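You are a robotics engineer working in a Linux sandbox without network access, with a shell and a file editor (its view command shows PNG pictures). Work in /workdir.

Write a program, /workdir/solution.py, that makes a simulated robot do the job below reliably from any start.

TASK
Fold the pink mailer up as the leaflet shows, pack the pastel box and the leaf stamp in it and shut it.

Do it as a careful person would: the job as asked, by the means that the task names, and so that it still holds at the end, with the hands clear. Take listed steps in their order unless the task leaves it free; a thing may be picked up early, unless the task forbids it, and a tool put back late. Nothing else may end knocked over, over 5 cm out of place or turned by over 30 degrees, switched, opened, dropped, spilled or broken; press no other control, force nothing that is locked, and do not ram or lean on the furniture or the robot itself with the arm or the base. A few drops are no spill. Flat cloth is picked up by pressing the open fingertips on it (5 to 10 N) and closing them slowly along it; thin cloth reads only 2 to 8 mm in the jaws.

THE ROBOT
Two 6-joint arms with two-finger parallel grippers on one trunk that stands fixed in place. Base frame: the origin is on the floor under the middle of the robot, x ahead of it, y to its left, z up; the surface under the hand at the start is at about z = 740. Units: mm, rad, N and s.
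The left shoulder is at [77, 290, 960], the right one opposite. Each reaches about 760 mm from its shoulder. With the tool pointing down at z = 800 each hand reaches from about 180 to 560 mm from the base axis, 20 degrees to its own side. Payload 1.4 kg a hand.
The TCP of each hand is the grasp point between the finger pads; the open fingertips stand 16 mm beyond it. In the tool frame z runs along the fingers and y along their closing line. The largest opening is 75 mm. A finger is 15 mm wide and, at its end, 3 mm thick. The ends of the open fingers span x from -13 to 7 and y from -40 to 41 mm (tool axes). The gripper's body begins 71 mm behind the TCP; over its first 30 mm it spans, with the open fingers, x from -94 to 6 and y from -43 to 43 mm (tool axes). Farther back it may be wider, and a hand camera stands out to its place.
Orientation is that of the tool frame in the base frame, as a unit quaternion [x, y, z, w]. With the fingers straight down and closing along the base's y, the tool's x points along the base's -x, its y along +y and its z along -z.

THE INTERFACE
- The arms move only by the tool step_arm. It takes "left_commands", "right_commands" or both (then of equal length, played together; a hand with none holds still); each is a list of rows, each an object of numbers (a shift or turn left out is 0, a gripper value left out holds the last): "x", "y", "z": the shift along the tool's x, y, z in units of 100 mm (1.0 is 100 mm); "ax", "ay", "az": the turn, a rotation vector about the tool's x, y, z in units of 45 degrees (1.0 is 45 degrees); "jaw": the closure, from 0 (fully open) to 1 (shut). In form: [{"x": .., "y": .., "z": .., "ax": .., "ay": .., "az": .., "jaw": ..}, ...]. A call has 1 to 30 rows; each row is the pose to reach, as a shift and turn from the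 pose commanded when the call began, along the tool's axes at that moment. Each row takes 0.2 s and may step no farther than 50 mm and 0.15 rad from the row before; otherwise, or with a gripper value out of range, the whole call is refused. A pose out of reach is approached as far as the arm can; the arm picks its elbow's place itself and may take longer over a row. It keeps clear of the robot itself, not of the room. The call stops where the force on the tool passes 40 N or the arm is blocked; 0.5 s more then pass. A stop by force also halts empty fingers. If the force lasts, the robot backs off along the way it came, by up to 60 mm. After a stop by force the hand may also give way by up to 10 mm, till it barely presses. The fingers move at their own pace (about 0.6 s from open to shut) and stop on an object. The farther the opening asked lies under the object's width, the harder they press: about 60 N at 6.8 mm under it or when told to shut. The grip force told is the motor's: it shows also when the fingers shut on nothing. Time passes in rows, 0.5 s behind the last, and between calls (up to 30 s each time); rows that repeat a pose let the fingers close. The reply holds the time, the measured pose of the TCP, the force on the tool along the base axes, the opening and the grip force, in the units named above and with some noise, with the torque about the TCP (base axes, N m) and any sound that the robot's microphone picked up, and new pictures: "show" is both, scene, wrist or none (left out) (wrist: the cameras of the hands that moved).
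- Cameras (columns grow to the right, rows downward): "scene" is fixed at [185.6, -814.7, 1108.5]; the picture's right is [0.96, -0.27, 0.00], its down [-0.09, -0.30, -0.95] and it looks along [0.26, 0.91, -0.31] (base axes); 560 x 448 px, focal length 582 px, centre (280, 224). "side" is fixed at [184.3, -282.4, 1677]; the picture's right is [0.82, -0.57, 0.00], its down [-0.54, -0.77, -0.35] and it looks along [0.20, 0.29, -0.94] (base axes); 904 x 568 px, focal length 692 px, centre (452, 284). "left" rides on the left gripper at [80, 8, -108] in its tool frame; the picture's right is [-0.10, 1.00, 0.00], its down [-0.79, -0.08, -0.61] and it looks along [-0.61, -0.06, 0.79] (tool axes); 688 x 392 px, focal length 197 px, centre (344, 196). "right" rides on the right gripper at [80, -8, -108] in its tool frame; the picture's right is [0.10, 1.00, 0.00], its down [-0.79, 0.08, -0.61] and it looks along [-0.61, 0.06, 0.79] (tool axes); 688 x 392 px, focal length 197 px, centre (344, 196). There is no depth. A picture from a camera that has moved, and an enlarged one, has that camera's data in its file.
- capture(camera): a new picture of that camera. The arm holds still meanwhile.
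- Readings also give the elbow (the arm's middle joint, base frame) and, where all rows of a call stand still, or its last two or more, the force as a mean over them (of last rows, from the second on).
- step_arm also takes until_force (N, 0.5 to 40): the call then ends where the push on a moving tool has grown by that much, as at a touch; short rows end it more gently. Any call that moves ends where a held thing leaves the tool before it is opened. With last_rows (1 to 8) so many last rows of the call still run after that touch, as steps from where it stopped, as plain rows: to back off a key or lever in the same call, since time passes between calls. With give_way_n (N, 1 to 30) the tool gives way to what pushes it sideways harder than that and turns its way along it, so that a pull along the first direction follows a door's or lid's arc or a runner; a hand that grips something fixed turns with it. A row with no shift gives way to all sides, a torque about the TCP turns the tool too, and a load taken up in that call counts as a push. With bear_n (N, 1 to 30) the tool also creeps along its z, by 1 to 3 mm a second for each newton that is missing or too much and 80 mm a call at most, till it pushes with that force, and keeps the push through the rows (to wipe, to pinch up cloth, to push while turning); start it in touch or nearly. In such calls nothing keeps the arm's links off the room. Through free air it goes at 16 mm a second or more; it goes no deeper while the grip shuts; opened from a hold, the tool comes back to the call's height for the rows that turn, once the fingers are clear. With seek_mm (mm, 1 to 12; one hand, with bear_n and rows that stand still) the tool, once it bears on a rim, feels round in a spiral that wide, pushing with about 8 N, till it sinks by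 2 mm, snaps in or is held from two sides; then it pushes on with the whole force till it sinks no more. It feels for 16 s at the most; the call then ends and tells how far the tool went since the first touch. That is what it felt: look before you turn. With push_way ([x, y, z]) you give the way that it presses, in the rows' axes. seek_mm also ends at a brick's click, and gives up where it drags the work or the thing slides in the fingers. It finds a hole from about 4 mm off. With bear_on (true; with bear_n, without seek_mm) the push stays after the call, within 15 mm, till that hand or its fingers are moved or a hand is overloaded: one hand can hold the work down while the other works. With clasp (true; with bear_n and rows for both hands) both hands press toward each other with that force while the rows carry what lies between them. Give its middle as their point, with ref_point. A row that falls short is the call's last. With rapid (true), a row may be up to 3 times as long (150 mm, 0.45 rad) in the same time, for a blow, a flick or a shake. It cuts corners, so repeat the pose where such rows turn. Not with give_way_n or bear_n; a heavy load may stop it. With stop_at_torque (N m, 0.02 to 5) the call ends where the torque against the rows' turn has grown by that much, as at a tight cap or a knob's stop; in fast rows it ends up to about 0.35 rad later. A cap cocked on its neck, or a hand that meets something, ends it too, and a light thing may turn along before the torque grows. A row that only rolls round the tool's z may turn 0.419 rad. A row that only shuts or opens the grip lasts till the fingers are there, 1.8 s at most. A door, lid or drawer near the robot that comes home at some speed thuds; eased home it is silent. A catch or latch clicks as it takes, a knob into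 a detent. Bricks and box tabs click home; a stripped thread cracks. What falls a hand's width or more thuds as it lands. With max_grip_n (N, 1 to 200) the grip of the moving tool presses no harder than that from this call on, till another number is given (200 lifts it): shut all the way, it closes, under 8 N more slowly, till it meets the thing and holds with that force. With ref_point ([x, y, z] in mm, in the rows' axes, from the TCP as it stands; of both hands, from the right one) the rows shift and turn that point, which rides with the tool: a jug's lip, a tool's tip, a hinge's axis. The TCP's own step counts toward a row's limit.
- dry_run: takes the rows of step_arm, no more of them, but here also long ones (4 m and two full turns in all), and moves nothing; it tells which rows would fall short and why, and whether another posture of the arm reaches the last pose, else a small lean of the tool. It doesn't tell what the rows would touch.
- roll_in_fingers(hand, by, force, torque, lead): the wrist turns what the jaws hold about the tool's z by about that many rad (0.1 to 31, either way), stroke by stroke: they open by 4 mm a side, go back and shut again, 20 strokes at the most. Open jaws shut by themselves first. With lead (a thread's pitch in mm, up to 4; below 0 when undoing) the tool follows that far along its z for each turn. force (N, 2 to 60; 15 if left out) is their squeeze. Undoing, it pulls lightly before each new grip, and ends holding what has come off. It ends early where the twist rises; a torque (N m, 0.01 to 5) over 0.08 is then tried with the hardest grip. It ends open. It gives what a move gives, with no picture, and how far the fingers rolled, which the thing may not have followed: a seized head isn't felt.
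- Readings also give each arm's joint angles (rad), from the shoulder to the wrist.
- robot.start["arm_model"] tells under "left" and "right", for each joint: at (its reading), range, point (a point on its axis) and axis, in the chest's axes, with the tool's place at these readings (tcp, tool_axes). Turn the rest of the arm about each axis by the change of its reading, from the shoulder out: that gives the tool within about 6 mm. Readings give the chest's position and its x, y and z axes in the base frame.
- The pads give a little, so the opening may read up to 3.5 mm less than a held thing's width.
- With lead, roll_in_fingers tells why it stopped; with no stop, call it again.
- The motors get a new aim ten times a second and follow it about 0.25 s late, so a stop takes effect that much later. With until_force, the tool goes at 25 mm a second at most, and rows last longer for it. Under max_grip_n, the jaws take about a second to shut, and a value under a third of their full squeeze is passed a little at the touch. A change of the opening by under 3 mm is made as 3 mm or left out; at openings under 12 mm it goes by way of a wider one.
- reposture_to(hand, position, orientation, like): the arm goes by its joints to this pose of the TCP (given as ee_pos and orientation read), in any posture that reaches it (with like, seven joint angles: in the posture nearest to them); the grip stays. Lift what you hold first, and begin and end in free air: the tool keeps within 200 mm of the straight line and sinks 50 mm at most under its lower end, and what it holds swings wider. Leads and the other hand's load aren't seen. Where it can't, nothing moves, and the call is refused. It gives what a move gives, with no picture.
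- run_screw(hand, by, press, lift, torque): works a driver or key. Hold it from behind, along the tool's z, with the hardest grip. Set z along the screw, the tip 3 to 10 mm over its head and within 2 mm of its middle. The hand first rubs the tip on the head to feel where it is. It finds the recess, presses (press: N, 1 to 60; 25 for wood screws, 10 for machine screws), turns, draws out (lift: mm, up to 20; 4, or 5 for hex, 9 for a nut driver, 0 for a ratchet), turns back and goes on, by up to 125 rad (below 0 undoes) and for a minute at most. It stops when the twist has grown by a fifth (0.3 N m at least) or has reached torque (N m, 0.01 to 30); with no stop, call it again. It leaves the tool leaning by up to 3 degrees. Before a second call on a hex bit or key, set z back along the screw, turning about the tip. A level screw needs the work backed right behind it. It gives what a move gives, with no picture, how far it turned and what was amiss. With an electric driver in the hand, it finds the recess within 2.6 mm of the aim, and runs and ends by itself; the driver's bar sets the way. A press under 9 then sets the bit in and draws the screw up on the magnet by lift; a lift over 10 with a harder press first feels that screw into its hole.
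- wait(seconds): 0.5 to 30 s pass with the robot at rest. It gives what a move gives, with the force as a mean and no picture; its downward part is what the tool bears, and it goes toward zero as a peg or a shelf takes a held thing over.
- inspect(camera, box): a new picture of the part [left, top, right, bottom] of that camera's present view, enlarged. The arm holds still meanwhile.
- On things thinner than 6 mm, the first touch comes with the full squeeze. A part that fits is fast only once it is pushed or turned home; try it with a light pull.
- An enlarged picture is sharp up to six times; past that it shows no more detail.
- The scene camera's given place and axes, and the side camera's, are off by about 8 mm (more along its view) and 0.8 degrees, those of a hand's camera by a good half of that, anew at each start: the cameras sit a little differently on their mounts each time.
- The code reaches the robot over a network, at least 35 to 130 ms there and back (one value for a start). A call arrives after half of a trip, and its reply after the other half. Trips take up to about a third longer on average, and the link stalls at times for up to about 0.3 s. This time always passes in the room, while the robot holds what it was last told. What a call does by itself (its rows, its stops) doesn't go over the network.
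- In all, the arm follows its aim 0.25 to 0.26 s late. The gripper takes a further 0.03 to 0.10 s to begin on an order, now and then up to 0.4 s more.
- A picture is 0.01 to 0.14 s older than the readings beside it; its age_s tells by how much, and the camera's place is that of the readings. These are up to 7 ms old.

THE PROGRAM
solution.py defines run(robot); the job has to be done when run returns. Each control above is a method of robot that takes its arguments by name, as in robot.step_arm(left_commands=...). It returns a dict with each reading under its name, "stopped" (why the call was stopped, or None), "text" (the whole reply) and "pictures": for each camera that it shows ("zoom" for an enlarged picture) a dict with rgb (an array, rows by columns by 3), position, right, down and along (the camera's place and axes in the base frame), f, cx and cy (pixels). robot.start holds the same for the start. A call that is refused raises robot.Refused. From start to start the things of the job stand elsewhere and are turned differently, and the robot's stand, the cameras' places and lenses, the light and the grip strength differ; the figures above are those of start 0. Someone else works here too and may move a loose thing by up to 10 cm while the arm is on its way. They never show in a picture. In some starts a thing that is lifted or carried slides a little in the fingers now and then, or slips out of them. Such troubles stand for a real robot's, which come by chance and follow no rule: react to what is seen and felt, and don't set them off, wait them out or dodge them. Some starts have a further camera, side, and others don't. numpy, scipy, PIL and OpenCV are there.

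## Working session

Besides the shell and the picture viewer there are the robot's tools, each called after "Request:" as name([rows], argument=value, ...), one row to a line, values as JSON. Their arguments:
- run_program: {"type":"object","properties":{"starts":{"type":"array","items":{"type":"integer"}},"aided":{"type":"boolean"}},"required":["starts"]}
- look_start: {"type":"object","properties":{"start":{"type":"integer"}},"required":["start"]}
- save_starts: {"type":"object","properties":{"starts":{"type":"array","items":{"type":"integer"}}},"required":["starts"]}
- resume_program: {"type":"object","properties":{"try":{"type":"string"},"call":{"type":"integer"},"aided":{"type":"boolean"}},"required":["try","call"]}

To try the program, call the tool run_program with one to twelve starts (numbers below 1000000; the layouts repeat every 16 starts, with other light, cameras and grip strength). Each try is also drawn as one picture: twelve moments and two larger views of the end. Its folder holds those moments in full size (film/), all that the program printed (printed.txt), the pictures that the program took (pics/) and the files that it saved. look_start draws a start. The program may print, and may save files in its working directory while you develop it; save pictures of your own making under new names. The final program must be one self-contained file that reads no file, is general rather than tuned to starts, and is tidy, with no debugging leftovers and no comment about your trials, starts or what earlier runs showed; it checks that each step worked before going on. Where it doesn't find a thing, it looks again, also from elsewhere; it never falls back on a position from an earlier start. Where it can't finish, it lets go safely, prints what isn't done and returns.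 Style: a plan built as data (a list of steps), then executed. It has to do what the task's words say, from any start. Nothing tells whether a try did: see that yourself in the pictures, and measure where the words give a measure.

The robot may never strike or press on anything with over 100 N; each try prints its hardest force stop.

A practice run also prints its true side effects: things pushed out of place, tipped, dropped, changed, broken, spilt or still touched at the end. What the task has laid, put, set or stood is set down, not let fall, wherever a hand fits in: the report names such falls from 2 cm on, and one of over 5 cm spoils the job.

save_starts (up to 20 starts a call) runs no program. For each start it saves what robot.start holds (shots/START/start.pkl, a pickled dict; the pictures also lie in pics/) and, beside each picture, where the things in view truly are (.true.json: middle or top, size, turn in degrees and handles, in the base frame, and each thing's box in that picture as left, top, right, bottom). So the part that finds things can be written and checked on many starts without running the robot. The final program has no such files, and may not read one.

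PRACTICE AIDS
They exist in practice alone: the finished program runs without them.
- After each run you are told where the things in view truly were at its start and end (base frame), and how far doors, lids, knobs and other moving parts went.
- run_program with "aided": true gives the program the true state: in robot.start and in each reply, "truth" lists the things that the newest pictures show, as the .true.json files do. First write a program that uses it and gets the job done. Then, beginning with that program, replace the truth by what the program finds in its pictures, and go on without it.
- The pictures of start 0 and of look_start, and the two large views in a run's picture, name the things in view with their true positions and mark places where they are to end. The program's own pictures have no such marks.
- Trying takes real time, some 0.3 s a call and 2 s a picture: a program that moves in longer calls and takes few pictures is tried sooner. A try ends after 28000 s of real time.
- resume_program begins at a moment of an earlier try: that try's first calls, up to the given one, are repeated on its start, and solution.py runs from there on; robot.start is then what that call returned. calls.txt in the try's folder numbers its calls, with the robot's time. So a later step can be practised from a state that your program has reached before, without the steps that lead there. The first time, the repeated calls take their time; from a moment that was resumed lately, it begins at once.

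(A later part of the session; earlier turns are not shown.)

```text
truly, parts that move: pink mailer right front ear turns from 90 (shut) to 0 (open) degrees: -0 at the start, -27.8 to 158 on the way, 89.4 at the end; pink mailer right wall top turns from 90 (shut) to 0 (open) degrees: -0 at the start, -0.2 to 99.4 on the way, 92.8 at the end; pink mailer right outer wall turns from 90 (shut) to 0 (open) degrees: -0 at the start, -0.2 to 90.4 on the way, 89.6 at the end; pink mailer right inner wall turns from 90 (shut) to 0 (open) degrees: -0 at the start, -0.4 to 111 on the way, 86.4 at the end; pink mailer left wall top turns from 90 (shut) to 0 (open) degrees: 0 at the start, 0 to 99.2 on the way, 87.6 at the end; pink mailer left outer wall turns from 90 (shut) to 0 (open) degrees: -0 at the start, -0.2 to 90.4 on the way, 89.5 at the end; pink mailer left inner wall turns from 90 (shut) to 0 (open) degrees: 0 at the start, 0 to 109.8 on the way, 91.7 at the end; pink mailer left front ear turns from 90 (shut) to 0 (open) degrees: -0 at the start, -27.8 to 156.7 on the way, 89.4 at the end
raise the front wall: stopped in row 2 (left hand): the force on the tool passed its limit at 40 N (the readings are from after the stop); the commanded pose is now the measured one

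start 3: the program ran to its end; ended at 1493 s after 676 calls; force stops 0; side effects: none; picture: runs/077_start3/film.png
truly, at the start (base frame, mm): pink mailer middle [375.0, -65.0, 741.0], turned -95.0 degrees; pastel box middle [371.0, 290.0, 749.0], turned -29.0 degrees; pink mailer inside top [379.0, -66.0, 743.0], turned -95.0 degrees; leaf stamp middle [412.0, -328.0, 749.0], turned -77.0 degrees; pink mailer right wall top middle [363.0, -218.0, 741.0], turned to -0.0 degrees (shut 90.0, open 0.0); pink mailer right outer wall middle [365.0, -184.0, 741.0], turned to -0.0 degrees (shut 90.0, open 0.0); pink mailer right inner wall middle [360.0, -251.0, 741.0], turned to -0.0 degrees (shut 90.0, open 0.0); pink mailer right front ear middle [286.0, -166.0, 741.0], turned to -0.0 degrees (shut 90.0, open 0.0); pink mailer left front ear middle [303.0, 48.0, 741.0], turned to -0.0 degrees (shut 90.0, open 0.0); pink mailer left inner wall middle [389.0, 120.0, 741.0], turned to -0.0 degrees (shut 90.0, open 0.0); pink mailer left wall top middle [387.0, 87.0, 741.0], turned to -0.0 degrees (shut 90.0, open 0.0); pink mailer left outer wall middle [384.0, 53.0, 741.0], turned to -0.0 degrees (shut 90.0, open 0.0); pink mailer right back ear middle [447.0, -179.0, 741.0], turned to 0.0 degrees (shut 90.0, open 0.0); pink mailer front wall middle [293.0, -59.0, 741.0], turned to 0.0 degrees (shut 90.0, open 0.0); pink mailer left back ear middle [463.0, 35.0, 741.0], turned to 0.0 degrees (shut 90.0, open 0.0); pink mailer back wall middle [457.0, -72.0, 741.0], turned to -0.0 degrees (shut 90.0, open 0.0)
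truly, at the end (base frame, mm): pink mailer middle [361.0, 3.0, 741.0], turned -88.0 degrees; pastel box middle [359.0, 14.0, 752.0], turned -89.0 degrees; pink mailer inside top [365.0, 3.0, 743.0], turned -88.0 degrees; leaf stamp middle [375.0, -45.0, 765.0], turned -88.0 degrees; pink mailer right wall top middle [364.0, -83.0, 803.0], turned to 87.5 degrees (shut 90.0, open 0.0); pink mailer left wall top middle [359.0, 88.0, 803.0], turned to 87.9 degrees (shut 90.0, open 0.0); pink mailer left lid wing middle [417.0, 80.0, 857.0], turned to 94.8 degrees (shut 90.0, open 0.0); pink mailer right lid wing middle [422.0, -71.0, 857.0], turned to 93.0 degrees (shut 90.0, open 0.0); pink mailer right outer wall middle [364.0, -86.0, 772.0], turned to 89.5 degrees (shut 90.0, open 0.0); pink mailer right front ear middle [335.0, -83.0, 770.0], turned to 89.4 degrees (shut 90.0, open 0.0); pink mailer left outer wall middle [358.0, 91.0, 772.0], turned to 89.5 degrees (shut 90.0, open 0.0); pink mailer left front ear middle [330.0, 87.0, 770.0], turned to 89.4 degrees (shut 90.0, open 0.0); pink mailer right inner wall middle [364.0, -79.0, 773.0], turned to 91.8 degrees (shut 90.0, open 0.0); pink mailer left inner wall middle [359.0, 84.0, 773.0], turned to 91.4 degrees (shut 90.0, open 0.0); pink mailer left back ear middle [388.0, 89.0, 771.0], turned to 89.4 degrees (shut 90.0, open 0.0); pink mailer right back ear middle [393.0, -82.0, 771.0], turned to 89.4 degrees (shut 90.0, open 0.0)
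truly, parts that move: pink mailer right wall top turns from 90 (shut) to 0 (open) degrees: -0 at the start, -0 to 99.3 on the way, 87.5 at the end; pink mailer right outer wall turns from 90 (shut) to 0 (open) degrees: -0 at the start, -0.2 to 90.4 on the way, 89.5 at the end; pink mailer right inner wall turns from 90 (shut) to 0 (open) degrees: -0 at the start, -0.1 to 110.4 on the way, 91.8 at the end; pink mailer right front ear turns from 90 (shut) to 0 (open) degrees: -0 at the start, -28.4 to 157.1 on the way, 89.4 at the end; pink mailer left front ear turns from 90 (shut) to 0 (open) degrees: -0 at the start, -28.4 to 157.2 on the way, 89.4 at the end; pink mailer left inner wall turns from 90 (shut) to 0 (open) degrees: -0 at the start, -0.1 to 111.3 on the way, 91.4 at the end; pink mailer left wall top turns from 90 (shut) to 0 (open) degrees: -0 at the start, -0 to 99.1 on the way, 87.9 at the end; pink mailer left outer wall turns from 90 (shut) to 0 (open) degrees: -0 at the start, -0.2 to 90.4 on the way, 89.5 at the end
pack the leaf stamp: the leaf stamp is not to be made out
pack the leaf stamp: the leaf stamp is not to be made out
pack the leaf stamp: the leaf stamp is not to be made out
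```

```bash
cd /workdir; wc -l dev/*.py; ls runs | tail -15
```

```text
    68 dev/a_geom.py
   323 dev/b_arm.py
   175 dev/c_pic.py
   131 dev/d_flat.py
   185 dev/e_model.py
   110 dev/f_things.py
   178 dev/h_job.py
   210 dev/i_carry.py
   404 dev/j_fold.py
   105 dev/k_plan.py
   130 dev/z_dev.py
  2019 total
074_start6
075_start0
076_start0
077_start0
077_start1
077_start10
077_start12
077_start14
077_start15
077_start3
077_start4
077_start5
077_start7
077_start8
077_start9
```

```bash
cd /workdir; cat dev/b_arm.py
```

```text
# ----------------------------------------------------------------------------------------------
# Arms
# ----------------------------------------------------------------------------------------------
WRIST_TO_TCP = vec(44, 0, 166.8)
TCP_TO_TIP = vec(-1, 0, 16)
TIP_CORNER = vec(5.2, 0, 15.7)      # the corner of the shut fingers that their camera sees
JOINT_LOW = vec(-2.58, -1.53, 0.05, -1.535, 0.04, -2.055)
JOINT_HIGH = vec(3.0, 2.05, 3.05, 1.535, 3.1, 2.055)
PLAY = vec(0.2, 0.08, 0.08, 0.05, 0.1, 0.07) * DEG
FRICTION = vec(0.3, 0.95, 0.8, 0.55, 0.55, 0.5) * DEG
STIFFNESS = vec(80, 80, 80, 11, 10, 10)     # N m per rad
DECK_FRONT, DECK_TOP = 161, 861             # the deck that the arms stand on
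# Balls round the left hand, from its tips: x, y, z, radius, and the share of the opening that adds
# to y. The last two are its camera and its wrist.
BULGES = np.array([(x, s * y, z, r, s * share) for s in (-1, 1) for x, y, z, r, share in (
    (6, 10, -30, 8, 0.5), (6, 24, -76, 6, 0.5), (-94, 13, -66, 8, 0.5), (6, 43, -95, 3, 0), (-94, 43, -95, 3, 0))]
    + [(85, 7, -138, 21, 0), (-45, 0, -183, 40, 0)])
LENS = {"left": (vec(79.8, 7.8, -108.3), rot([-0.49557, -0.54752, 1.6019])),
        "right": (vec(79.8, -7.8, -108.3), rot([-0.53341, -0.48375, 1.41611]))}


def forward(side, q):
    """TCP pose at the joint angles q."""
    turn, pitch = rz(-side * q[0]), ry(q[1] + q[2] + q[3])
    wrist = rx(-side * (q[4] - math.pi / 2)) @ rz(-side * q[5])
    p = (vec(20, 0, 0) + ry(q[1]) @ vec(0, 0, 264) + ry(q[1] + q[2]) @ vec(-60, 0, 245)
         + pitch @ (vec(0, 0, 73.5) + wrist @ WRIST_TO_TCP))
    return vec(60, 300 * side, 960) + turn @ p, turn @ pitch @ wrist


def inverse(side, p, R):
    """Joint angles of a TCP pose. Beyond the arm's length, the elbow comes out overstretched."""
    w = p - R @ WRIST_TO_TCP - vec(60, 300 * side, 960)
    heading = math.atan2(w[1], w[0])
    M = rz(-heading) @ R
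    pitch = math.atan2(M[0, 2], M[2, 2]) % (2 * math.pi)
    r, z = math.hypot(w[0], w[1]) - 20 - 73.5 * math.sin(pitch), w[2] - 73.5 * math.cos(pitch)
    fore = math.hypot(60, 245)
    c = (r * r + z * z - 264 ** 2 - fore ** 2) / (2 * 264 * fore)
    bend = math.acos(np.clip(c, -1, 0.99)) - 7 * max(c - 0.99, 0)
    shoulder = math.atan2(r, z) - math.atan2(fore * math.sin(bend), 264 + fore * c)
    elbow = bend + math.atan2(60, 245)
    return vec(-side * heading, shoulder, elbow, pitch - shoulder - elbow,
               math.pi / 2 + side * math.asin(np.clip(M[1, 2], -1, 1)),
               -side * math.atan2(M[1, 0], M[1, 1]))


def strain(side, q, point, force):
    """How far the joints must be commanded beyond q for a point of the tool to push with `force`."""
    def place(q):
        p, R = forward(side, q)
        return p + R @ point
    if not force.any():
        return np.zeros(6)
    return np.array([(place(q + 1e-3 * e) - place(q)) @ force for e in np.eye(6)]) / STIFFNESS


def tip_depth(R, opening=0.0):
    """How far the lowest point of the fingertips lies under their middle."""
    return 5.0 * abs(R[2, 0]) + (1.5 + opening / 2) * abs(R[2, 1]) + 1 - abs(R[2, 2])


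def deck_gaps(side, p, R, opening):
    """How far the parts of a hand stay from the deck, given its TCP pose."""
    parts = p + (TCP_TO_TIP + BULGES[:, :3] + BULGES[:, 4:] * (0, opening, 0)) * (1, side, 1) @ R.T
    outside = parts[:, ::2] - (DECK_FRONT, DECK_TOP)
    return np.hypot(*np.maximum(outside, 0).T) + np.minimum(outside.max(1), 0) - BULGES[:, 3]


def sag(q):
    """How much gravity loads each joint, as a share of the shoulder's full load."""
    upper, fore, hand = math.sin(q[1]), math.sin(q[1] + q[2] - 0.24), math.sin(q[1] + q[2] + q[3])
    return vec(0, 0.8 * upper + 0.45 * fore + 0.12 * hand, 0.45 * fore + 0.12 * hand, 0.24 * hand, 0, 0)


@dataclass
class Aim:
    """A waypoint of a hand. What is left out stays as it was."""
    p: np.ndarray = None        # the end of the working finger's pad
    R: np.ndarray = None
    gap: float = None           # between the pads
    push: np.ndarray = None     # N, at p
    finger: float = None        # which one works: -1 or 1 along the tool's y, 0 for their middle
    shut: bool = None           # the jaws squeeze what keeps them `gap` apart

    def after(self, last):
        aim = Aim(*(old if new is None else new for old, new in zip(astuple(last), astuple(self))))
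        if self.p is None:
            aim.p = last.p + last.R[:, 1] * (aim.finger - last.finger) * last.gap / 2
        return aim

    def middle(self):
        return self.p - self.R[:, 1] * self.finger * self.gap / 2

    def point(self):
        """Where p lies in the tool's frame."""
        return TCP_TO_TIP + vec(0, self.finger * self.gap / 2, 0)

    def towards(self, other, t):
        """The aim a share t of the way to another one."""
        start = Aim(finger=other.finger).after(self)
        p, gap, push, finger = (a + t * (b - a) for a, b in (
            (start.p, other.p), (self.gap, other.gap), (self.push, other.push), (self.finger, other.finger)))
        R = self.R @ rot(t * rotvec(self.R.T @ other.R))
        return Aim(p + R[:, 1] * (finger - other.finger) * gap / 2, R, gap, push, finger, other.shut)


class Arm:
    """One arm. Poses are those of the middle of the fingertips, as they truly stand.

    `errors` holds what the readings leave out: joint offsets (6), the shift (3) and tilt (2) of
    the arm's foot, the shift (3) and turn (3) of the camera on its mount, and the joints' sag."""

    SPREAD = np.r_[[3.0] * 6, 8, 8, 4, 0.4, 0.4, [4.0] * 3, [0.5] * 3, 0.6]

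    def __init__(self, name):
        self.name, self.side = name, SIDE[name]
        self.errors = np.zeros(18)
        self.friction = FRICTION.copy()
        self.droop = np.zeros(6)
        self.way = np.zeros(6)       # the way each joint last moved, -1 to 1
        self.trim = np.zeros(6)      # extra joint command found by settling
        self.q = self.sent = self.aim = self.wanted = None

    def foot(self, errors):
        tilt = rot(vec(errors[9], errors[10], 0) * DEG)
        base = vec(60, 300 * self.side, 919)
        return base - tilt @ base + errors[6:9], tilt

    def tip_at(self, q, way, errors):
        p, R = forward(self.side, q + (errors[:6] + errors[17] * sag(q)) * DEG - PLAY * way)
        shift, tilt = self.foot(errors)
        return shift + tilt @ (p + R @ TCP_TO_TIP), tilt @ R

    def lens_at(self, q, way, errors):
        p, R = self.tip_at(q, way, errors)
        place, axes = LENS[self.name]
        return p + R @ (place - TCP_TO_TIP + errors[11:14]), R @ rot(errors[14:17] * DEG) @ axes

    def tip(self):
        return self.tip_at(self.q, self.way, self.errors)

    def joints_for(self, p, R):
        shift, tilt = self.foot(self.errors)
        q = inverse(self.side, tilt.T @ (p - R @ TCP_TO_TIP - shift), tilt.T @ R)
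        q = q - self.errors[:6] * DEG
        return q - self.errors[17] * sag(q) * DEG

    def margins(self, p, R, opening=0.0, strained=0.0):
        """How far (rad, or mm / 200) a pose is from each joint limit and from the robot's deck, both
        truly and as it is commanded."""
        q = self.joints_for(p, R)
        gaps = np.minimum(deck_gaps(self.side, p - R @ TCP_TO_TIP, R, opening),
                          deck_gaps(self.side, *forward(self.side, q + strained), opening))
        return np.r_[q - JOINT_LOW, JOINT_HIGH - q, q[2] - 0.58, gaps / 200]

    def room(self, p, R):
        return self.margins(p, R).min()

    def eased(self, aim):
        """The aim, with the tool turned as little as it takes to leave the arm room."""
        def lack(turn):
            turned = replace(aim, R=rot(turn) @ aim.R)
            return 0.03 - self.margins(turned.middle(), turned.R, aim.gap, strained)
        turn, strained = ZERO, strain(self.side, self.joints_for(aim.middle(), aim.R), aim.point(), aim.push)
        for _ in range(14):
            now = lack(turn)
            if now.max() < 0.003:
                return replace(aim, R=rot(turn) @ aim.R)
            slopes = np.array([now - lack(turn + 0.01 * e) for e in np.eye(3)]).T[now > 0] / 0.01
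            step = np.linalg.solve(slopes.T @ slopes + 0.02 * np.eye(3), slopes.T @ now[now > 0])
            turn = turn + step * min(1, 0.06 / (np.linalg.norm(step) + 1e-9))
        raise Trouble(f"the {self.name} hand cannot reach {np.round(aim.p)}")

    def read(self, reply):
        q = np.delete(np.array(reply[self.name + "_joint angles"], float), 2)
        self.q, self.width = q, reply[self.name + "_gripper_width"]
        self.force = np.array(reply[self.name + "_ft_force"], float)

    def command(self, aim):
        """The row to send for an aim: it leads each joint by its friction and by the push."""
        eased = self.eased(aim)
        q = self.joints_for(eased.middle(), eased.R)
        step = (q - self.wanted) / (0.12 * DEG)
        way = np.clip(self.way + step, -1, 1)
        self.trim *= np.exp(-np.abs(step) / 30) * (np.abs(way - self.way) < 0.5)
        self.way, self.wanted, self.aim = way, q, aim
        return self.lead()

    def lead(self):
        aim = self.aim
        q = (self.wanted + self.way * (self.friction + PLAY) + self.droop + self.trim
             + strain(self.side, self.wanted, aim.point(), aim.push))
        p, R = forward(self.side, np.clip(q, JOINT_LOW, JOINT_HIGH))
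        p[0] += max(4 - deck_gaps(self.side, p, R, aim.gap).min(), 0)
        return p, R, 0.0 if aim.shut else aim.gap

    def lag(self):
        return self.wanted + self.way * PLAY - self.q

    def learn_friction(self, ways, lags):
        """Correct the lead from how far the joints lagged after moves in free air."""
        for j in range(6):
            A = np.c_[ways[:, j], np.ones(len(ways))]
            more, bias = np.linalg.solve(A.T @ A + np.eye(2), A.T @ lags[:, j])
            self.friction[j] += more
            self.droop[j] += bias

    def correct(self, errors):
        """Take on new errors: the same joint angles now mean another pose."""
        self.errors = errors
        self.aim = Aim(*self.tip_at(self.wanted, np.zeros(6), self.errors), finger=0).after(self.aim)


class Rig:
    """Both arms and the cameras."""

    def __init__(self, robot):
        self.robot = robot
        self.arms = {name: Arm(name) for name in SIDE}
        self.clicks = 0
        self.take(robot.start)
        for arm in self.arms.values():
            arm.aim, arm.sent = Aim(*arm.tip(), arm.width, ZERO, 0, False), forward(arm.side, arm.q)

    def call(self, control, **arguments):
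        try:
            reply = getattr(self.robot, control)(**arguments)
        except self.robot.Refused as refusal:
            raise Trouble(f"{control} was refused: {refusal}")
        self.clicks += sum("click" in line for line in reply.get("text", "").splitlines() if "heard" in line)
        return reply

    def take(self, reply):
        self.reply = reply
        for arm in self.arms.values():
            arm.read(reply)
        return reply

    def anchor(self, name):
        """Aim at where the hand stands, and tell the arm so: this makes the commanded pose known."""
        arm = self.arms[name]
        arm.aim = Aim(*arm.tip(), push=ZERO, finger=0).after(arm.aim)
        arm.wanted = arm.joints_for(arm.aim.middle(), arm.aim.R)
        arm.way, arm.trim = np.zeros(6), np.zeros(6)
        p, R = arm.lead()[:2]
        with suppress(Trouble):
            self.take(self.call("reposture_to", hand=name, position=p.tolist(),
                                orientation=Rotation.from_matrix(R).as_quat().tolist(),
                                like=np.insert(arm.wanted, 2, 0.0).tolist()))
            arm.sent = p, R

    def move(self, paths, speed=30.0, hold=0, **options):
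        """Run each hand through its aims, at `speed` mm a row. Two hands pass theirs together."""
        paths = {n: p if isinstance(p, list) else [p] for n, p in paths.items()}
        rows = {n: [] for n in paths}
        legs = max(len(p) for p in paths.values())
        for leg in range(legs):
            ends = {n: (self.arms[n].aim, (p[leg] if leg < len(p) else Aim()).after(self.arms[n].aim))
                    for n, p in paths.items()}
            count = math.ceil(max(max(np.linalg.norm(b.middle() - a.middle()) / speed,
                                      np.linalg.norm(rotvec(a.R.T @ b.R)) / min(0.1, speed * 0.012),
                                      np.linalg.norm(b.push - a.push) / 4, 1) for a, b in ends.values()))
            shares = list(np.arange(1, count + 1) / count)
            if leg == legs - 1 and speed > 12:
                shares[-1:] = [1 - 0.45 / count, 1 - 0.15 / count, 1.0]
            for n, (a, b) in ends.items():
                rows[n] += [self.arms[n].command(a.towards(b, t)) for t in shares]
        return self.play({n: r + r[-1:] * hold for n, r in rows.items()}, **options)

    def play(self, rows, **options):
        """Send commanded TCP poses, halving steps that are too long for one row."""
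        k, last = 0, {n: self.arms[n].sent for n in rows}
        while k < len(next(iter(rows.values()))):
            turns = {n: rotvec(last[n][1].T @ rows[n][k][1]) for n in rows}
            if any(np.linalg.norm(rows[n][k][0] - last[n][0]) > 48
                   or np.linalg.norm(turns[n]) > 0.145 for n in rows):
                for n in rows:
                    rows[n].insert(k, ((last[n][0] + rows[n][k][0]) / 2,
                                       last[n][1] @ rot(turns[n] / 2), rows[n][k][2]))
            else:
                last, k = {n: rows[n][k] for n in rows}, k + 1
        size = math.ceil(k / math.ceil(k / 30))
        for first in range(0, k, size):
            commands = {}
            for n in rows:
                (p0, R0), part = self.arms[n].sent, rows[n][first:first + size]
                commands[n + "_commands"] = [
                    dict(zip(("x", "y", "z", "ax", "ay", "az", "jaw"),
                             map(float, (*(R0.T @ (p - p0) / 100), *(rotvec(R0.T @ R) / (45 * DEG)),
                                         np.clip(1 - opening / 75, 0, 1)))))
                    for p, R, opening in part]
                self.arms[n].sent = part[-1][:2]
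            reply = self.take(self.call("step_arm", **commands, **options))
            if reply["stopped"] or "out of reach" in reply["text"]:
                for n in rows:
                    self.arms[n].sent = forward(SIDE[n], self.arms[n].q)
                raise Trouble(reply["stopped"] or "a pose is out of reach")
        return self.reply

    def wait(self, seconds):
        self.take(self.call("wait", seconds=seconds))

    def miss(self, name):
        arm = self.arms[name]
        return arm.tip()[0] - arm.aim.middle()

    def settle(self, *names, within=0.8):
        """In free air, take out what is left between the wanted and the measured joint angles."""
        for _ in range(4):
            late = [self.arms[n] for n in names if np.linalg.norm(self.miss(n)) > within]
            if not late:
                return
            for arm in late:
                lag = arm.lag()
                off = np.abs(lag) > 0.07 * DEG
                back = off & (lag * arm.way < 0)
                arm.trim = np.where(back, -np.sign(lag) * 0.15 * arm.friction,
                                    arm.trim + off * np.clip(lag, -DEG, DEG))
                arm.way = np.where(back, np.sign(lag), arm.way)
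            self.play({arm.name: [arm.lead()] for arm in late})
```

```bash
cd /workdir; cat dev/h_job.py dev/i_carry.py
```

```text
# ----------------------------------------------------------------------------------------------
# The job's state, and looking
# ----------------------------------------------------------------------------------------------
class Job:
    """The robot, and what it has seen and heard of its work so far."""

    def __init__(self, robot):
        self.rig = Rig(robot)
        self.arms = self.rig.arms
        self.casts = {name: colour_cast(data["rgb"]) for name, data in robot.start["pictures"].items()}
        self.scene = None       # the scene camera's true place and axes
        self.box = None
        self.table = None       # map of the free table top
        self.things = {}
        self.faces = {}         # by thing: the print on its top
        self.latched = set()    # the side walls whose tabs have clicked
        self.way_back = {}      # by hand: how to put down what it carries, or to get out of the mailer

    def go(self, name, *aims, **options):
        return self.rig.move({name: list(aims)}, **options)

    def picture(self, camera):
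        """A new picture, with the camera's calibrated pose."""
        picture = Picture(self.rig.call("capture", camera=camera)["pictures"][camera], self.casts[camera], camera)
        if camera in self.arms:
            arm, (place, axes) = self.arms[camera], LENS[camera]
            arm.q = inverse(arm.side, picture.p - picture.R @ axes.T @ place, picture.R @ axes.T)
            picture.joints = arm.q, arm.way.copy()
            picture.p, picture.R = arm.lens_at(*picture.joints, arm.errors)
        elif self.scene:
            picture.p, picture.R = self.scene
        return picture

    def check(self, name, within, otherwise):
        """Make sure that a hand has got to its aim."""
        if np.linalg.norm(self.rig.miss(name)) > within:
            raise Trouble(otherwise)

    def glance(self, name, states):
        """Which of some folds the mailer has, as a hand sees it from where it is."""
        picture = self.picture(name)
        return min(states, key=lambda folds: mismatch([picture], self.box.folded(folds)))

    def let_go(self, name):
        """End a hand's push and its squeeze."""
        arm = self.arms[name]
        if arm.aim.shut:
            self.go(name, Aim(push=ZERO, finger=0), Aim(gap=min(arm.width + 22, 75), shut=False),
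                    hold=2, speed=10, max_grip_n=200)
        elif arm.aim.push.any():
            self.go(name, Aim(push=ZERO, finger=0), speed=10)

    def park(self, *names, shift=ZERO):
        """Draw the hands out along their fingers and bring them to where they see the mailer.
        One that holds it down goes last."""
        x, y = np.clip(self.box.pose[:2], (340, -60), (460, 60)) if self.box else (380, 0)
        for name in sorted(names or SIDE, key=lambda n: np.linalg.norm(self.arms[n].aim.push)):
            s, arm = SIDE[name], self.arms[name]
            place, R = vec(x - 25, y + s * 200, TABLE + 130) + shift * (1, s, 1), attitude(0, 8, -s * 25)
            if np.linalg.norm(arm.aim.p - place) < 20 and np.allclose(arm.aim.R, R, atol=0.05):
                continue
            self.let_go(name)
            p, back = arm.aim.middle(), -arm.aim.R[:, 2]
            clear = p + back * np.clip((TABLE + 100 - p[2]) / max(back[2], 0.3), 0, 140)
            self.go(name, Aim(clear, finger=0), Aim(place + (clear - place) * (0, 0, 0.5)), Aim(place, R, 0.0))

    def recover(self):
        """After a step was cut short: put down what the hands carry, and draw them clear."""
        pushes = {name: np.linalg.norm(arm.aim.push) for name, arm in self.arms.items()}
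        for name in sorted(SIDE, key=pushes.get):
            self.rig.anchor(name)
            path = self.way_back.pop(name, None)
            if path and (self.arms[name].width > 30 or not self.arms[name].aim.shut):
                self.go(name, *path, speed=15)
            self.park(name)
            self.rig.anchor(name)

    def look(self, expected=None, choices=()):
        """Find how the mailer stands and is folded now, if need be from other places."""
        choices = [[*options, {name: self.box.folds[name] for name in options[0]}] for options in choices]
        for reach, shift in ((25, ZERO), (120, ZERO), (120, vec(-30, 40, 70)), (160, vec(20, -30, 130))):
            self.park(shift=shift)
            pictures = [self.picture(camera) for camera in (*SIDE, *["scene"] * bool(self.scene))]
            box = fit_mailer(pictures, self.box.folded(expected or {}), choices, reach)
            if box:
                self.box = box
                return
        raise Trouble("the mailer is not to be made out")


# ----------------------------------------------------------------------------------------------
# Calibration
# ----------------------------------------------------------------------------------------------
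# Looks at the flat blank for the left hand (mirrored for the right one):
# fingertips ahead of, beside and above the blank's middle; roll, tilt ahead, tilt inwards.
SURVEY = [(60, 90, 150, 0, 0, 0), (20, 30, 110, -45, 20, 10), (-10, -10, 130, -90, 5, 25),
          (-20, 60, 70, -100, -10, 5), (30, 20, 120, -125, 15, 10), (90, 30, 80, -20, 25, 30),
          (100, 90, 140, 35, 15, 10), (60, 130, 70, 10, -10, 20), (0, 70, 190, -60, 0, 30)]


def stand_aside(job, *names):
    job.rig.move({n: Aim(vec(300, SIDE[n] * 330, 980), attitude(-SIDE[n] * 30, 15), 0.0, ZERO, 0, False)
                  for n in names}, speed=40)


def survey(job, name, pose):
    """A hand's pictures of the blank from many sides. Learns the joints' friction on the way."""
    arm, s, pictures, lags = job.arms[name], SIDE[name], [], []
    for ahead, beside, above, roll, forth, inwards in SURVEY:
        R = attitude(s * roll, forth, -s * inwards)
        p = vec(max(pose[0] + ahead, 300), s * max(s * pose[1] + beside, -90), TABLE + above)
        while arm.room(p, R) < 0.08:
            p += 0.1 * (vec(330, s * 170, p[2]) - p)
            R = R @ rot(0.05 * rotvec(R.T @ attitude(-s * 40, 10, -s * 10)))
        job.go(name, Aim(p, R), speed=40)
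        pictures.append(job.picture(name))
        lags.append((arm.way.copy(), arm.lag()))
    arm.learn_friction(*map(np.array, zip(*lags)))
    stand_aside(job, name)
    return pictures


def touch_blank(job, name, box):
    """Where the hand's camera sees its fingertips, and a picture taken as they rest on the card."""
    arm, s = job.arms[name], SIDE[name]
    R = attitude(-s * 45, 8, -s * 8)
    spot = max((box.at(u, s * v, 0) for u in (-25, 0, 25, 80) for v in (0, 40, 110)),
               key=lambda p: min(arm.room(p, R), 0.3, (p[0] - 220) / 200) - 0.001 * np.linalg.norm(p - box.origin))
    job.go(name, Aim(spot + 90 * UP, R), Aim(spot + 25 * UP))
    data = job.rig.call("inspect", camera=name, box=[290, 150, 400, 215])["pictures"]["zoom"]
    ray = fingertip_ray(Picture(data, job.casts[name], name), name)
    job.go(name, Aim(spot - 9 * UP), speed=6)
    picture = job.picture(name)
    job.go(name, Aim(spot + 90 * UP))
    stand_aside(job, name)
    return ray, picture


def calibrate(job):
    """Learn where the hands and the cameras truly are, from the known outline of the flat blank."""
    job.scene = job.box = job.table = None
    for name in SIDE:
        job.rig.anchor(name)
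    stand_aside(job, *SIDE)
    pose, share = find_blank([job.picture(camera) for camera in (*SIDE, "scene")])
    if share < 0.2:
        raise Trouble("no flat mailer is in sight")

    def views_of(pictures):
        seen = [(p, camera_on_blank(p, pose)) for p in pictures]
        return [(p.camera, *p.joints, *view) for p, view in seen if view]

    pictures = [p for name in SIDE for p in survey(job, name, pose)]
    views = views_of(pictures)
    if min(sum(view[0] == name for view in views) for name in SIDE) < 5:
        raise Trouble("too few clear views of the flat mailer")
    pose = fit_arms(job.arms, pose, views, {}, [])[0]
    touched = {name: touch_blank(job, name, Mailer(pose)) for name in SIDE}
    pose, misfit = fit_arms(job.arms, pose, views + views_of([p for _, p in touched.values()]),
                            {name: ray for name, (ray, _) in touched.items() if ray is not None},
                            [(name, *p.joints) for name, (_, p) in touched.items()])
    scene = camera_on_blank(job.picture("scene"), pose)
    job.box = Mailer(pose)
    job.look()
    if np.percentile(misfit, 85) > 2.5 or np.abs(job.box.pose - pose).max() > 4:
        raise Trouble("the views of the flat mailer disagree")
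    origin, axes = placed(pose)
    job.scene = scene and (origin + axes @ scene[0], axes @ scene[1])
    for p in pictures:
        p.p, p.R = job.arms[p.camera].lens_at(*p.joints, job.arms[p.camera].errors)
    job.things = {name: find_thing(name, pictures[::2]) for name in SIZES}
    job.table = free_table(pictures, [(OUTLINE, pose)] + [(t.outline, t.pose) for t in job.things.values() if t])


def calibrated(job):
    return job.table is not None


# ----------------------------------------------------------------------------------------------
# Making room, and packing
# ----------------------------------------------------------------------------------------------
STRIPS_ROOM = rectangle(110, 610)       # the hands come down to the table here to lift the side strips
PACKING_TILTS = (15, 22)                # so tilted, the hand fits in between the mailer's wings


def workplaces(job):
    """Where the mailer should stand now and later: square before the robot, on the table, and clear
    of what stands behind it. The less of it lies flat, the less room it needs."""
    x, y = (MAP_CORNER[k] + MAP_STEP * np.arange(MAP_SIZE[k]) for k in (0, 1))
    free = x[job.table[:, np.abs(y) < 90].mean(1) > 0.9]
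    near, far = free.min(), free[np.argmax(np.r_[np.diff(free) > 3 * MAP_STEP, True])]
    places = [vec(max(min(best, far - behind), near + before), 0, 0)
              for best, before, behind in ((365, 126, 282), (343, 56, 282), (398, 60, 186), (358, 60, 186))]
    if places[0][0] < 346:
        places[0] = vec(far - 276, -60, -30)       # askew, so that a hand fits in between it and the deck
    folds = job.box.folds
    return places[3 if len(job.latched) == 2 else 2 if folds["back"] > 70 else 1 if folds["front"] > 45 else 0:]


def room_needed(job, spare=0):
    """The cells that the mailer and the hands that fold it will pass over."""
    if job.box.folds["back"] > 70:
        return footprint([(STRIPS_ROOM, job.box.pose), (rectangle(230, 270), job.box.pose)], spare)
    stops = [job.box.pose] + workplaces(job)[:-1]
    poses = [a + t * (b - a) for a, b in zip(stops, stops[1:]) for t in np.linspace(0, 1, 8)]
    return footprint([(OUTLINE, pose) for pose in poses] + [(STRIPS_ROOM, stops[-1])], 10 + spare)


def grip_axes(turn, tilt):
    """Tool axes that close across a thing's width, with the flared side tilted up."""
    return attitude(turn) @ ry(-tilt * DEG)


def grip_point(thing):
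    return thing.foot + (thing.height - 8) * UP


def hand_gap(points, p, R):
    """About how far the open hand stays from the nearest of some points."""
    local = (points - p) @ R
    x, y, z = local.T
    flare, half = (np.interp(-z, (0, 30, 48, 62, 125), column) for column in ((5, 32, 54, 94, 94), (40, 47, 54, 59, 45)))
    return min(np.max([-flare - x, x - 6, np.abs(y) - half, z], 0).min(),
               (np.linalg.norm(local[:, None] - BULGES[-2:, :3], axis=-1) - (30, 58)).min())


def best_grip(job, thing, goal, tilts):
    """The hand, and its axes at the thing and at its goal, that leave the joints the most room
    and stay clear of the mailer."""
    card = job.box.lay(PANEL_EDGES, CARD / 2)[0]

    def ease(name, a, b, tilt):
        poses = [(grip_point(thing) + t * (goal.foot - thing.foot), grip_axes(a + t * (b - a), tilt)) for t in (0, 0.5, 1)]
        room = min(job.arms[name].room(p + rise * UP, R) for p, R in poses[::2] for rise in (0, 80))
        gap = min(hand_gap(card, p + rise * UP, R) for p, R in poses for rise in (8, 50))
        return (min(room, 0.3) + 0.02 * min(gap, 12) - 0.003 * abs(tilt - 10) - 0.0003 * abs(a - b)
                + 0.0005 * SIDE[name] * thing.pose[1])

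    def turns(name, t):
        return [a for a in (t.pose[2] % 180 + k * 180 for k in (-1, 0)) if -150 < a * SIDE[name] < 65]
    name, a, b, tilt = max(((name, a, b, tilt) for name in SIDE for a in turns(name, thing)
                            for b in turns(name, goal) for tilt in tilts), key=lambda grip: ease(*grip))
    return name, grip_axes(a, tilt), grip_axes(b, tilt)


def search_for(job, what):
    """Look for a thing all over the table."""
    for shift in (vec(-10, 90, 110), vec(-10, -60, 130), vec(60, 170, 70)):
        job.park(shift=shift)
        thing = find_thing(what, [job.picture(camera) for camera in (*SIDE, *["scene"] * bool(job.scene))])
        if thing:
            job.park()
            return thing
    raise Trouble(f"the {what} is not in sight")


def hover_over(job, what, goal_for, tilts):
    """Bring a hand over a thing and see just where it lies. Gives the thing, its goal and the grip."""
    for _ in range(4):
        last = job.things[what] or search_for(job, what)
        name, R, _ = best_grip(job, last, goal_for(last), tilts)
        job.go(name, Aim(job.arms[name].aim.p + 15 * UP, R, 75), Aim(grip_point(last) + 125 * UP),
               Aim(grip_point(last) + 60 * UP))
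        picture = job.picture(name)
        thing = job.things[what] = find_thing(what, [picture], last.foot, 110)
        if thing and np.linalg.norm(thing.foot - last.foot) < 20:
            job.faces[what], goal = top_view(picture, thing), goal_for(thing)
            grip = best_grip(job, thing, goal, tilts)
            if grip[0] == name and np.linalg.norm(rotvec(R.T @ grip[1])) < 0.6:
                return thing, goal, grip
        job.park(name)
    raise Trouble(f"the {what} is not to be made out")


def carry(job, thing, goal, grip, via):
    """Take a thing up, carry its foot through the given points, and set it down at its goal."""
    name, R_from, R_to = grip
    arm, start, end = job.arms[name], grip_point(thing), grip_point(goal)
    job.go(name, Aim(start + 25 * UP, R_from))
    job.rig.settle(name)
    job.go(name, Aim(start, gap=thing.width + 13), speed=8)
    if job.rig.miss(name)[2] > 5:
        raise Trouble(f"a finger came down on the {thing.name}")
    job.go(name, Aim(gap=thing.width, shut=True), hold=6, max_grip_n=25)
    path = [Aim(start + 10 * UP, R_from)] + [Aim(p + start - thing.foot, R_to) for p in via]
    for k, aim in enumerate(path + [Aim(end + 4 * UP)]):
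        if k == len(path):
            job.rig.settle(name)
        job.way_back[name] = path[:k][::-1] + [Aim(start, R_from)]
        job.go(name, aim, speed=22 if 0 < k < len(path) else 10)
        if abs(arm.width - thing.width) > 6:
            raise Trouble(f"the {thing.name} is not in the fingers")
    if job.rig.miss(name)[2] > 12:
        raise Trouble(f"something is in the way of the {thing.name}")
    job.go(name, Aim(end, push=-2 * UP), speed=4, hold=1)
    job.way_back.clear()
    job.go(name, Aim(gap=thing.width + 5, shut=False), Aim(), Aim(push=ZERO), Aim(end + 20 * UP),
           speed=8, max_grip_n=200)
    job.go(name, Aim(path[-1].p + 20 * UP, gap=20), speed=15)
    job.things[thing.name] = goal


def parking_place(job, thing):
    """The nearest free and handy place outside the room that the folding needs."""
    others = [(t.outline, t.pose) for t in job.things.values() if t and t.name != thing.name]
    taken = room_needed(job, 8) | footprint(others, 20) | ~job.table
    places = []
    for turn, size in ((0, (thing.length + 24, 95)), (90, (95, thing.length + 24))):
        blocked = cv2.dilate(np.uint8(taken), np.ones(np.int32(np.divide(size, MAP_STEP)) // 2 * 2 + 1))
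        for p in (MAP_CORNER + MAP_STEP * np.argwhere(blocked == 0)):
            stretch = np.linalg.norm(np.abs(p) - (60, 300))
            if p[0] > 270 and p[1] * thing.pose[1] > 0 and stretch < 520:
                places.append((np.linalg.norm(p - thing.pose[:2]) + 4 * max(stretch - 440, 0) + 0.2 * turn, *p, turn))
    arm = job.arms["left" if thing.pose[1] > 0 else "right"]
    for _, *pose in sorted(places):
        goal = Thing(thing.name, pose)
        if arm.room(grip_point(goal), grip_axes(-arm.side * pose[2], PACKING_TILTS[-1])) > 0.08:
            return goal
    raise Trouble(f"there is no place for the {thing.name} to wait")


def in_the_way(job, thing):
    return (room_needed(job) & footprint([(thing.outline, thing.pose)])).any()


def make_room(job):
    """See where the things to be packed lie, and move those that are in the way of the folding."""
    def goal_for(thing):
        return parking_place(job, thing) if in_the_way(job, thing) else thing
    for what in SIZES:
        if not job.things[what] or in_the_way(job, job.things[what]):
            for _ in range(3):
                thing, goal, grip = hover_over(job, what, goal_for, (2, 10, 18, 26))
                if goal is thing:
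                    break
                carry(job, thing, goal, grip, [goal.foot + 10 * UP])
            job.park()


def has_room(job):
    return all(thing and not in_the_way(job, thing) for thing in job.things.values())


def packing_place(box, what, beside=0):
    """The things are stacked in the middle of the mailer, the larger one first."""
    under = sum(size[2] for size in list(SIZES.values())[:list(SIZES).index(what)])
    return Thing(what, (*box.at(0, beside, 0)[:2], box.pose[2] + 90), TABLE + CARD + under)


def pack(job, what):
    """While one hand holds the mailer, the other brings a thing over its front corner, in between
    the wings, and sets it down. One that lies badly in there is only set right."""
    b, thing, goal = job.box, job.things[what], packing_place(job.box, what)

    def beside(thing):
        return Thing(what, (*b.at(-45, math.copysign(200, b.local(thing.foot)[1]), 0)[:2], goal.pose[2]))
    inside = thing and thing.z > TABLE
    if inside:
        grip = best_grip(job, thing, goal, PACKING_TILTS)
    else:
        thing, stop, grip = hover_over(job, what, beside, PACKING_TILTS)
    name, s = grip[0], SIDE[grip[0]]
    doorway = [Aim(b.at(-45, s * 150, 125)), Aim(b.at(-45, 0, 115))]
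    hold_rim(job, OTHER[name])
    if inside:
        job.go(name, Aim(R=grip[2], gap=thing.width + 13), *doorway, Aim(grip_point(thing) + 80 * UP))
        via = [goal.foot + 8 * UP]
    else:
        rise = stop if abs(b.local(thing.foot)[1]) > 130 else thing
        via = [rise.foot + 12 * UP, rise.foot + 80 * UP, b.at(-40, s * 15, 80), b.at(0, s * 8, 78)]
    carry(job, thing, packing_place(b, what, s * 8), grip, via)
    job.go(name, *doorway[::-1])


def packed(job, what):
    """Look into the mailer: does the thing lie there, clear of where the wings and the tuck go?"""
    b, last = job.box, job.things[what]
    if what not in job.faces:
        return False
    job.go("left", Aim(b.at(-40, 190, 140), b.turned(-90, 0, -15), 20), Aim(b.at(-30, 0, 115)))
    thing = find_by_print(job.picture("left"), packing_place(b, what), job.faces[what])
    job.go("left", Aim(b.at(-40, 170, 135)))
    job.park()
    job.things[what] = thing or (last if last and last.z == TABLE else None)
    if not thing:
        return False
    u, v, _ = b.local(thing.edges()[0]).T
    return u.min() > -44 and u.max() < 54 and np.abs(v).max() < 71
```

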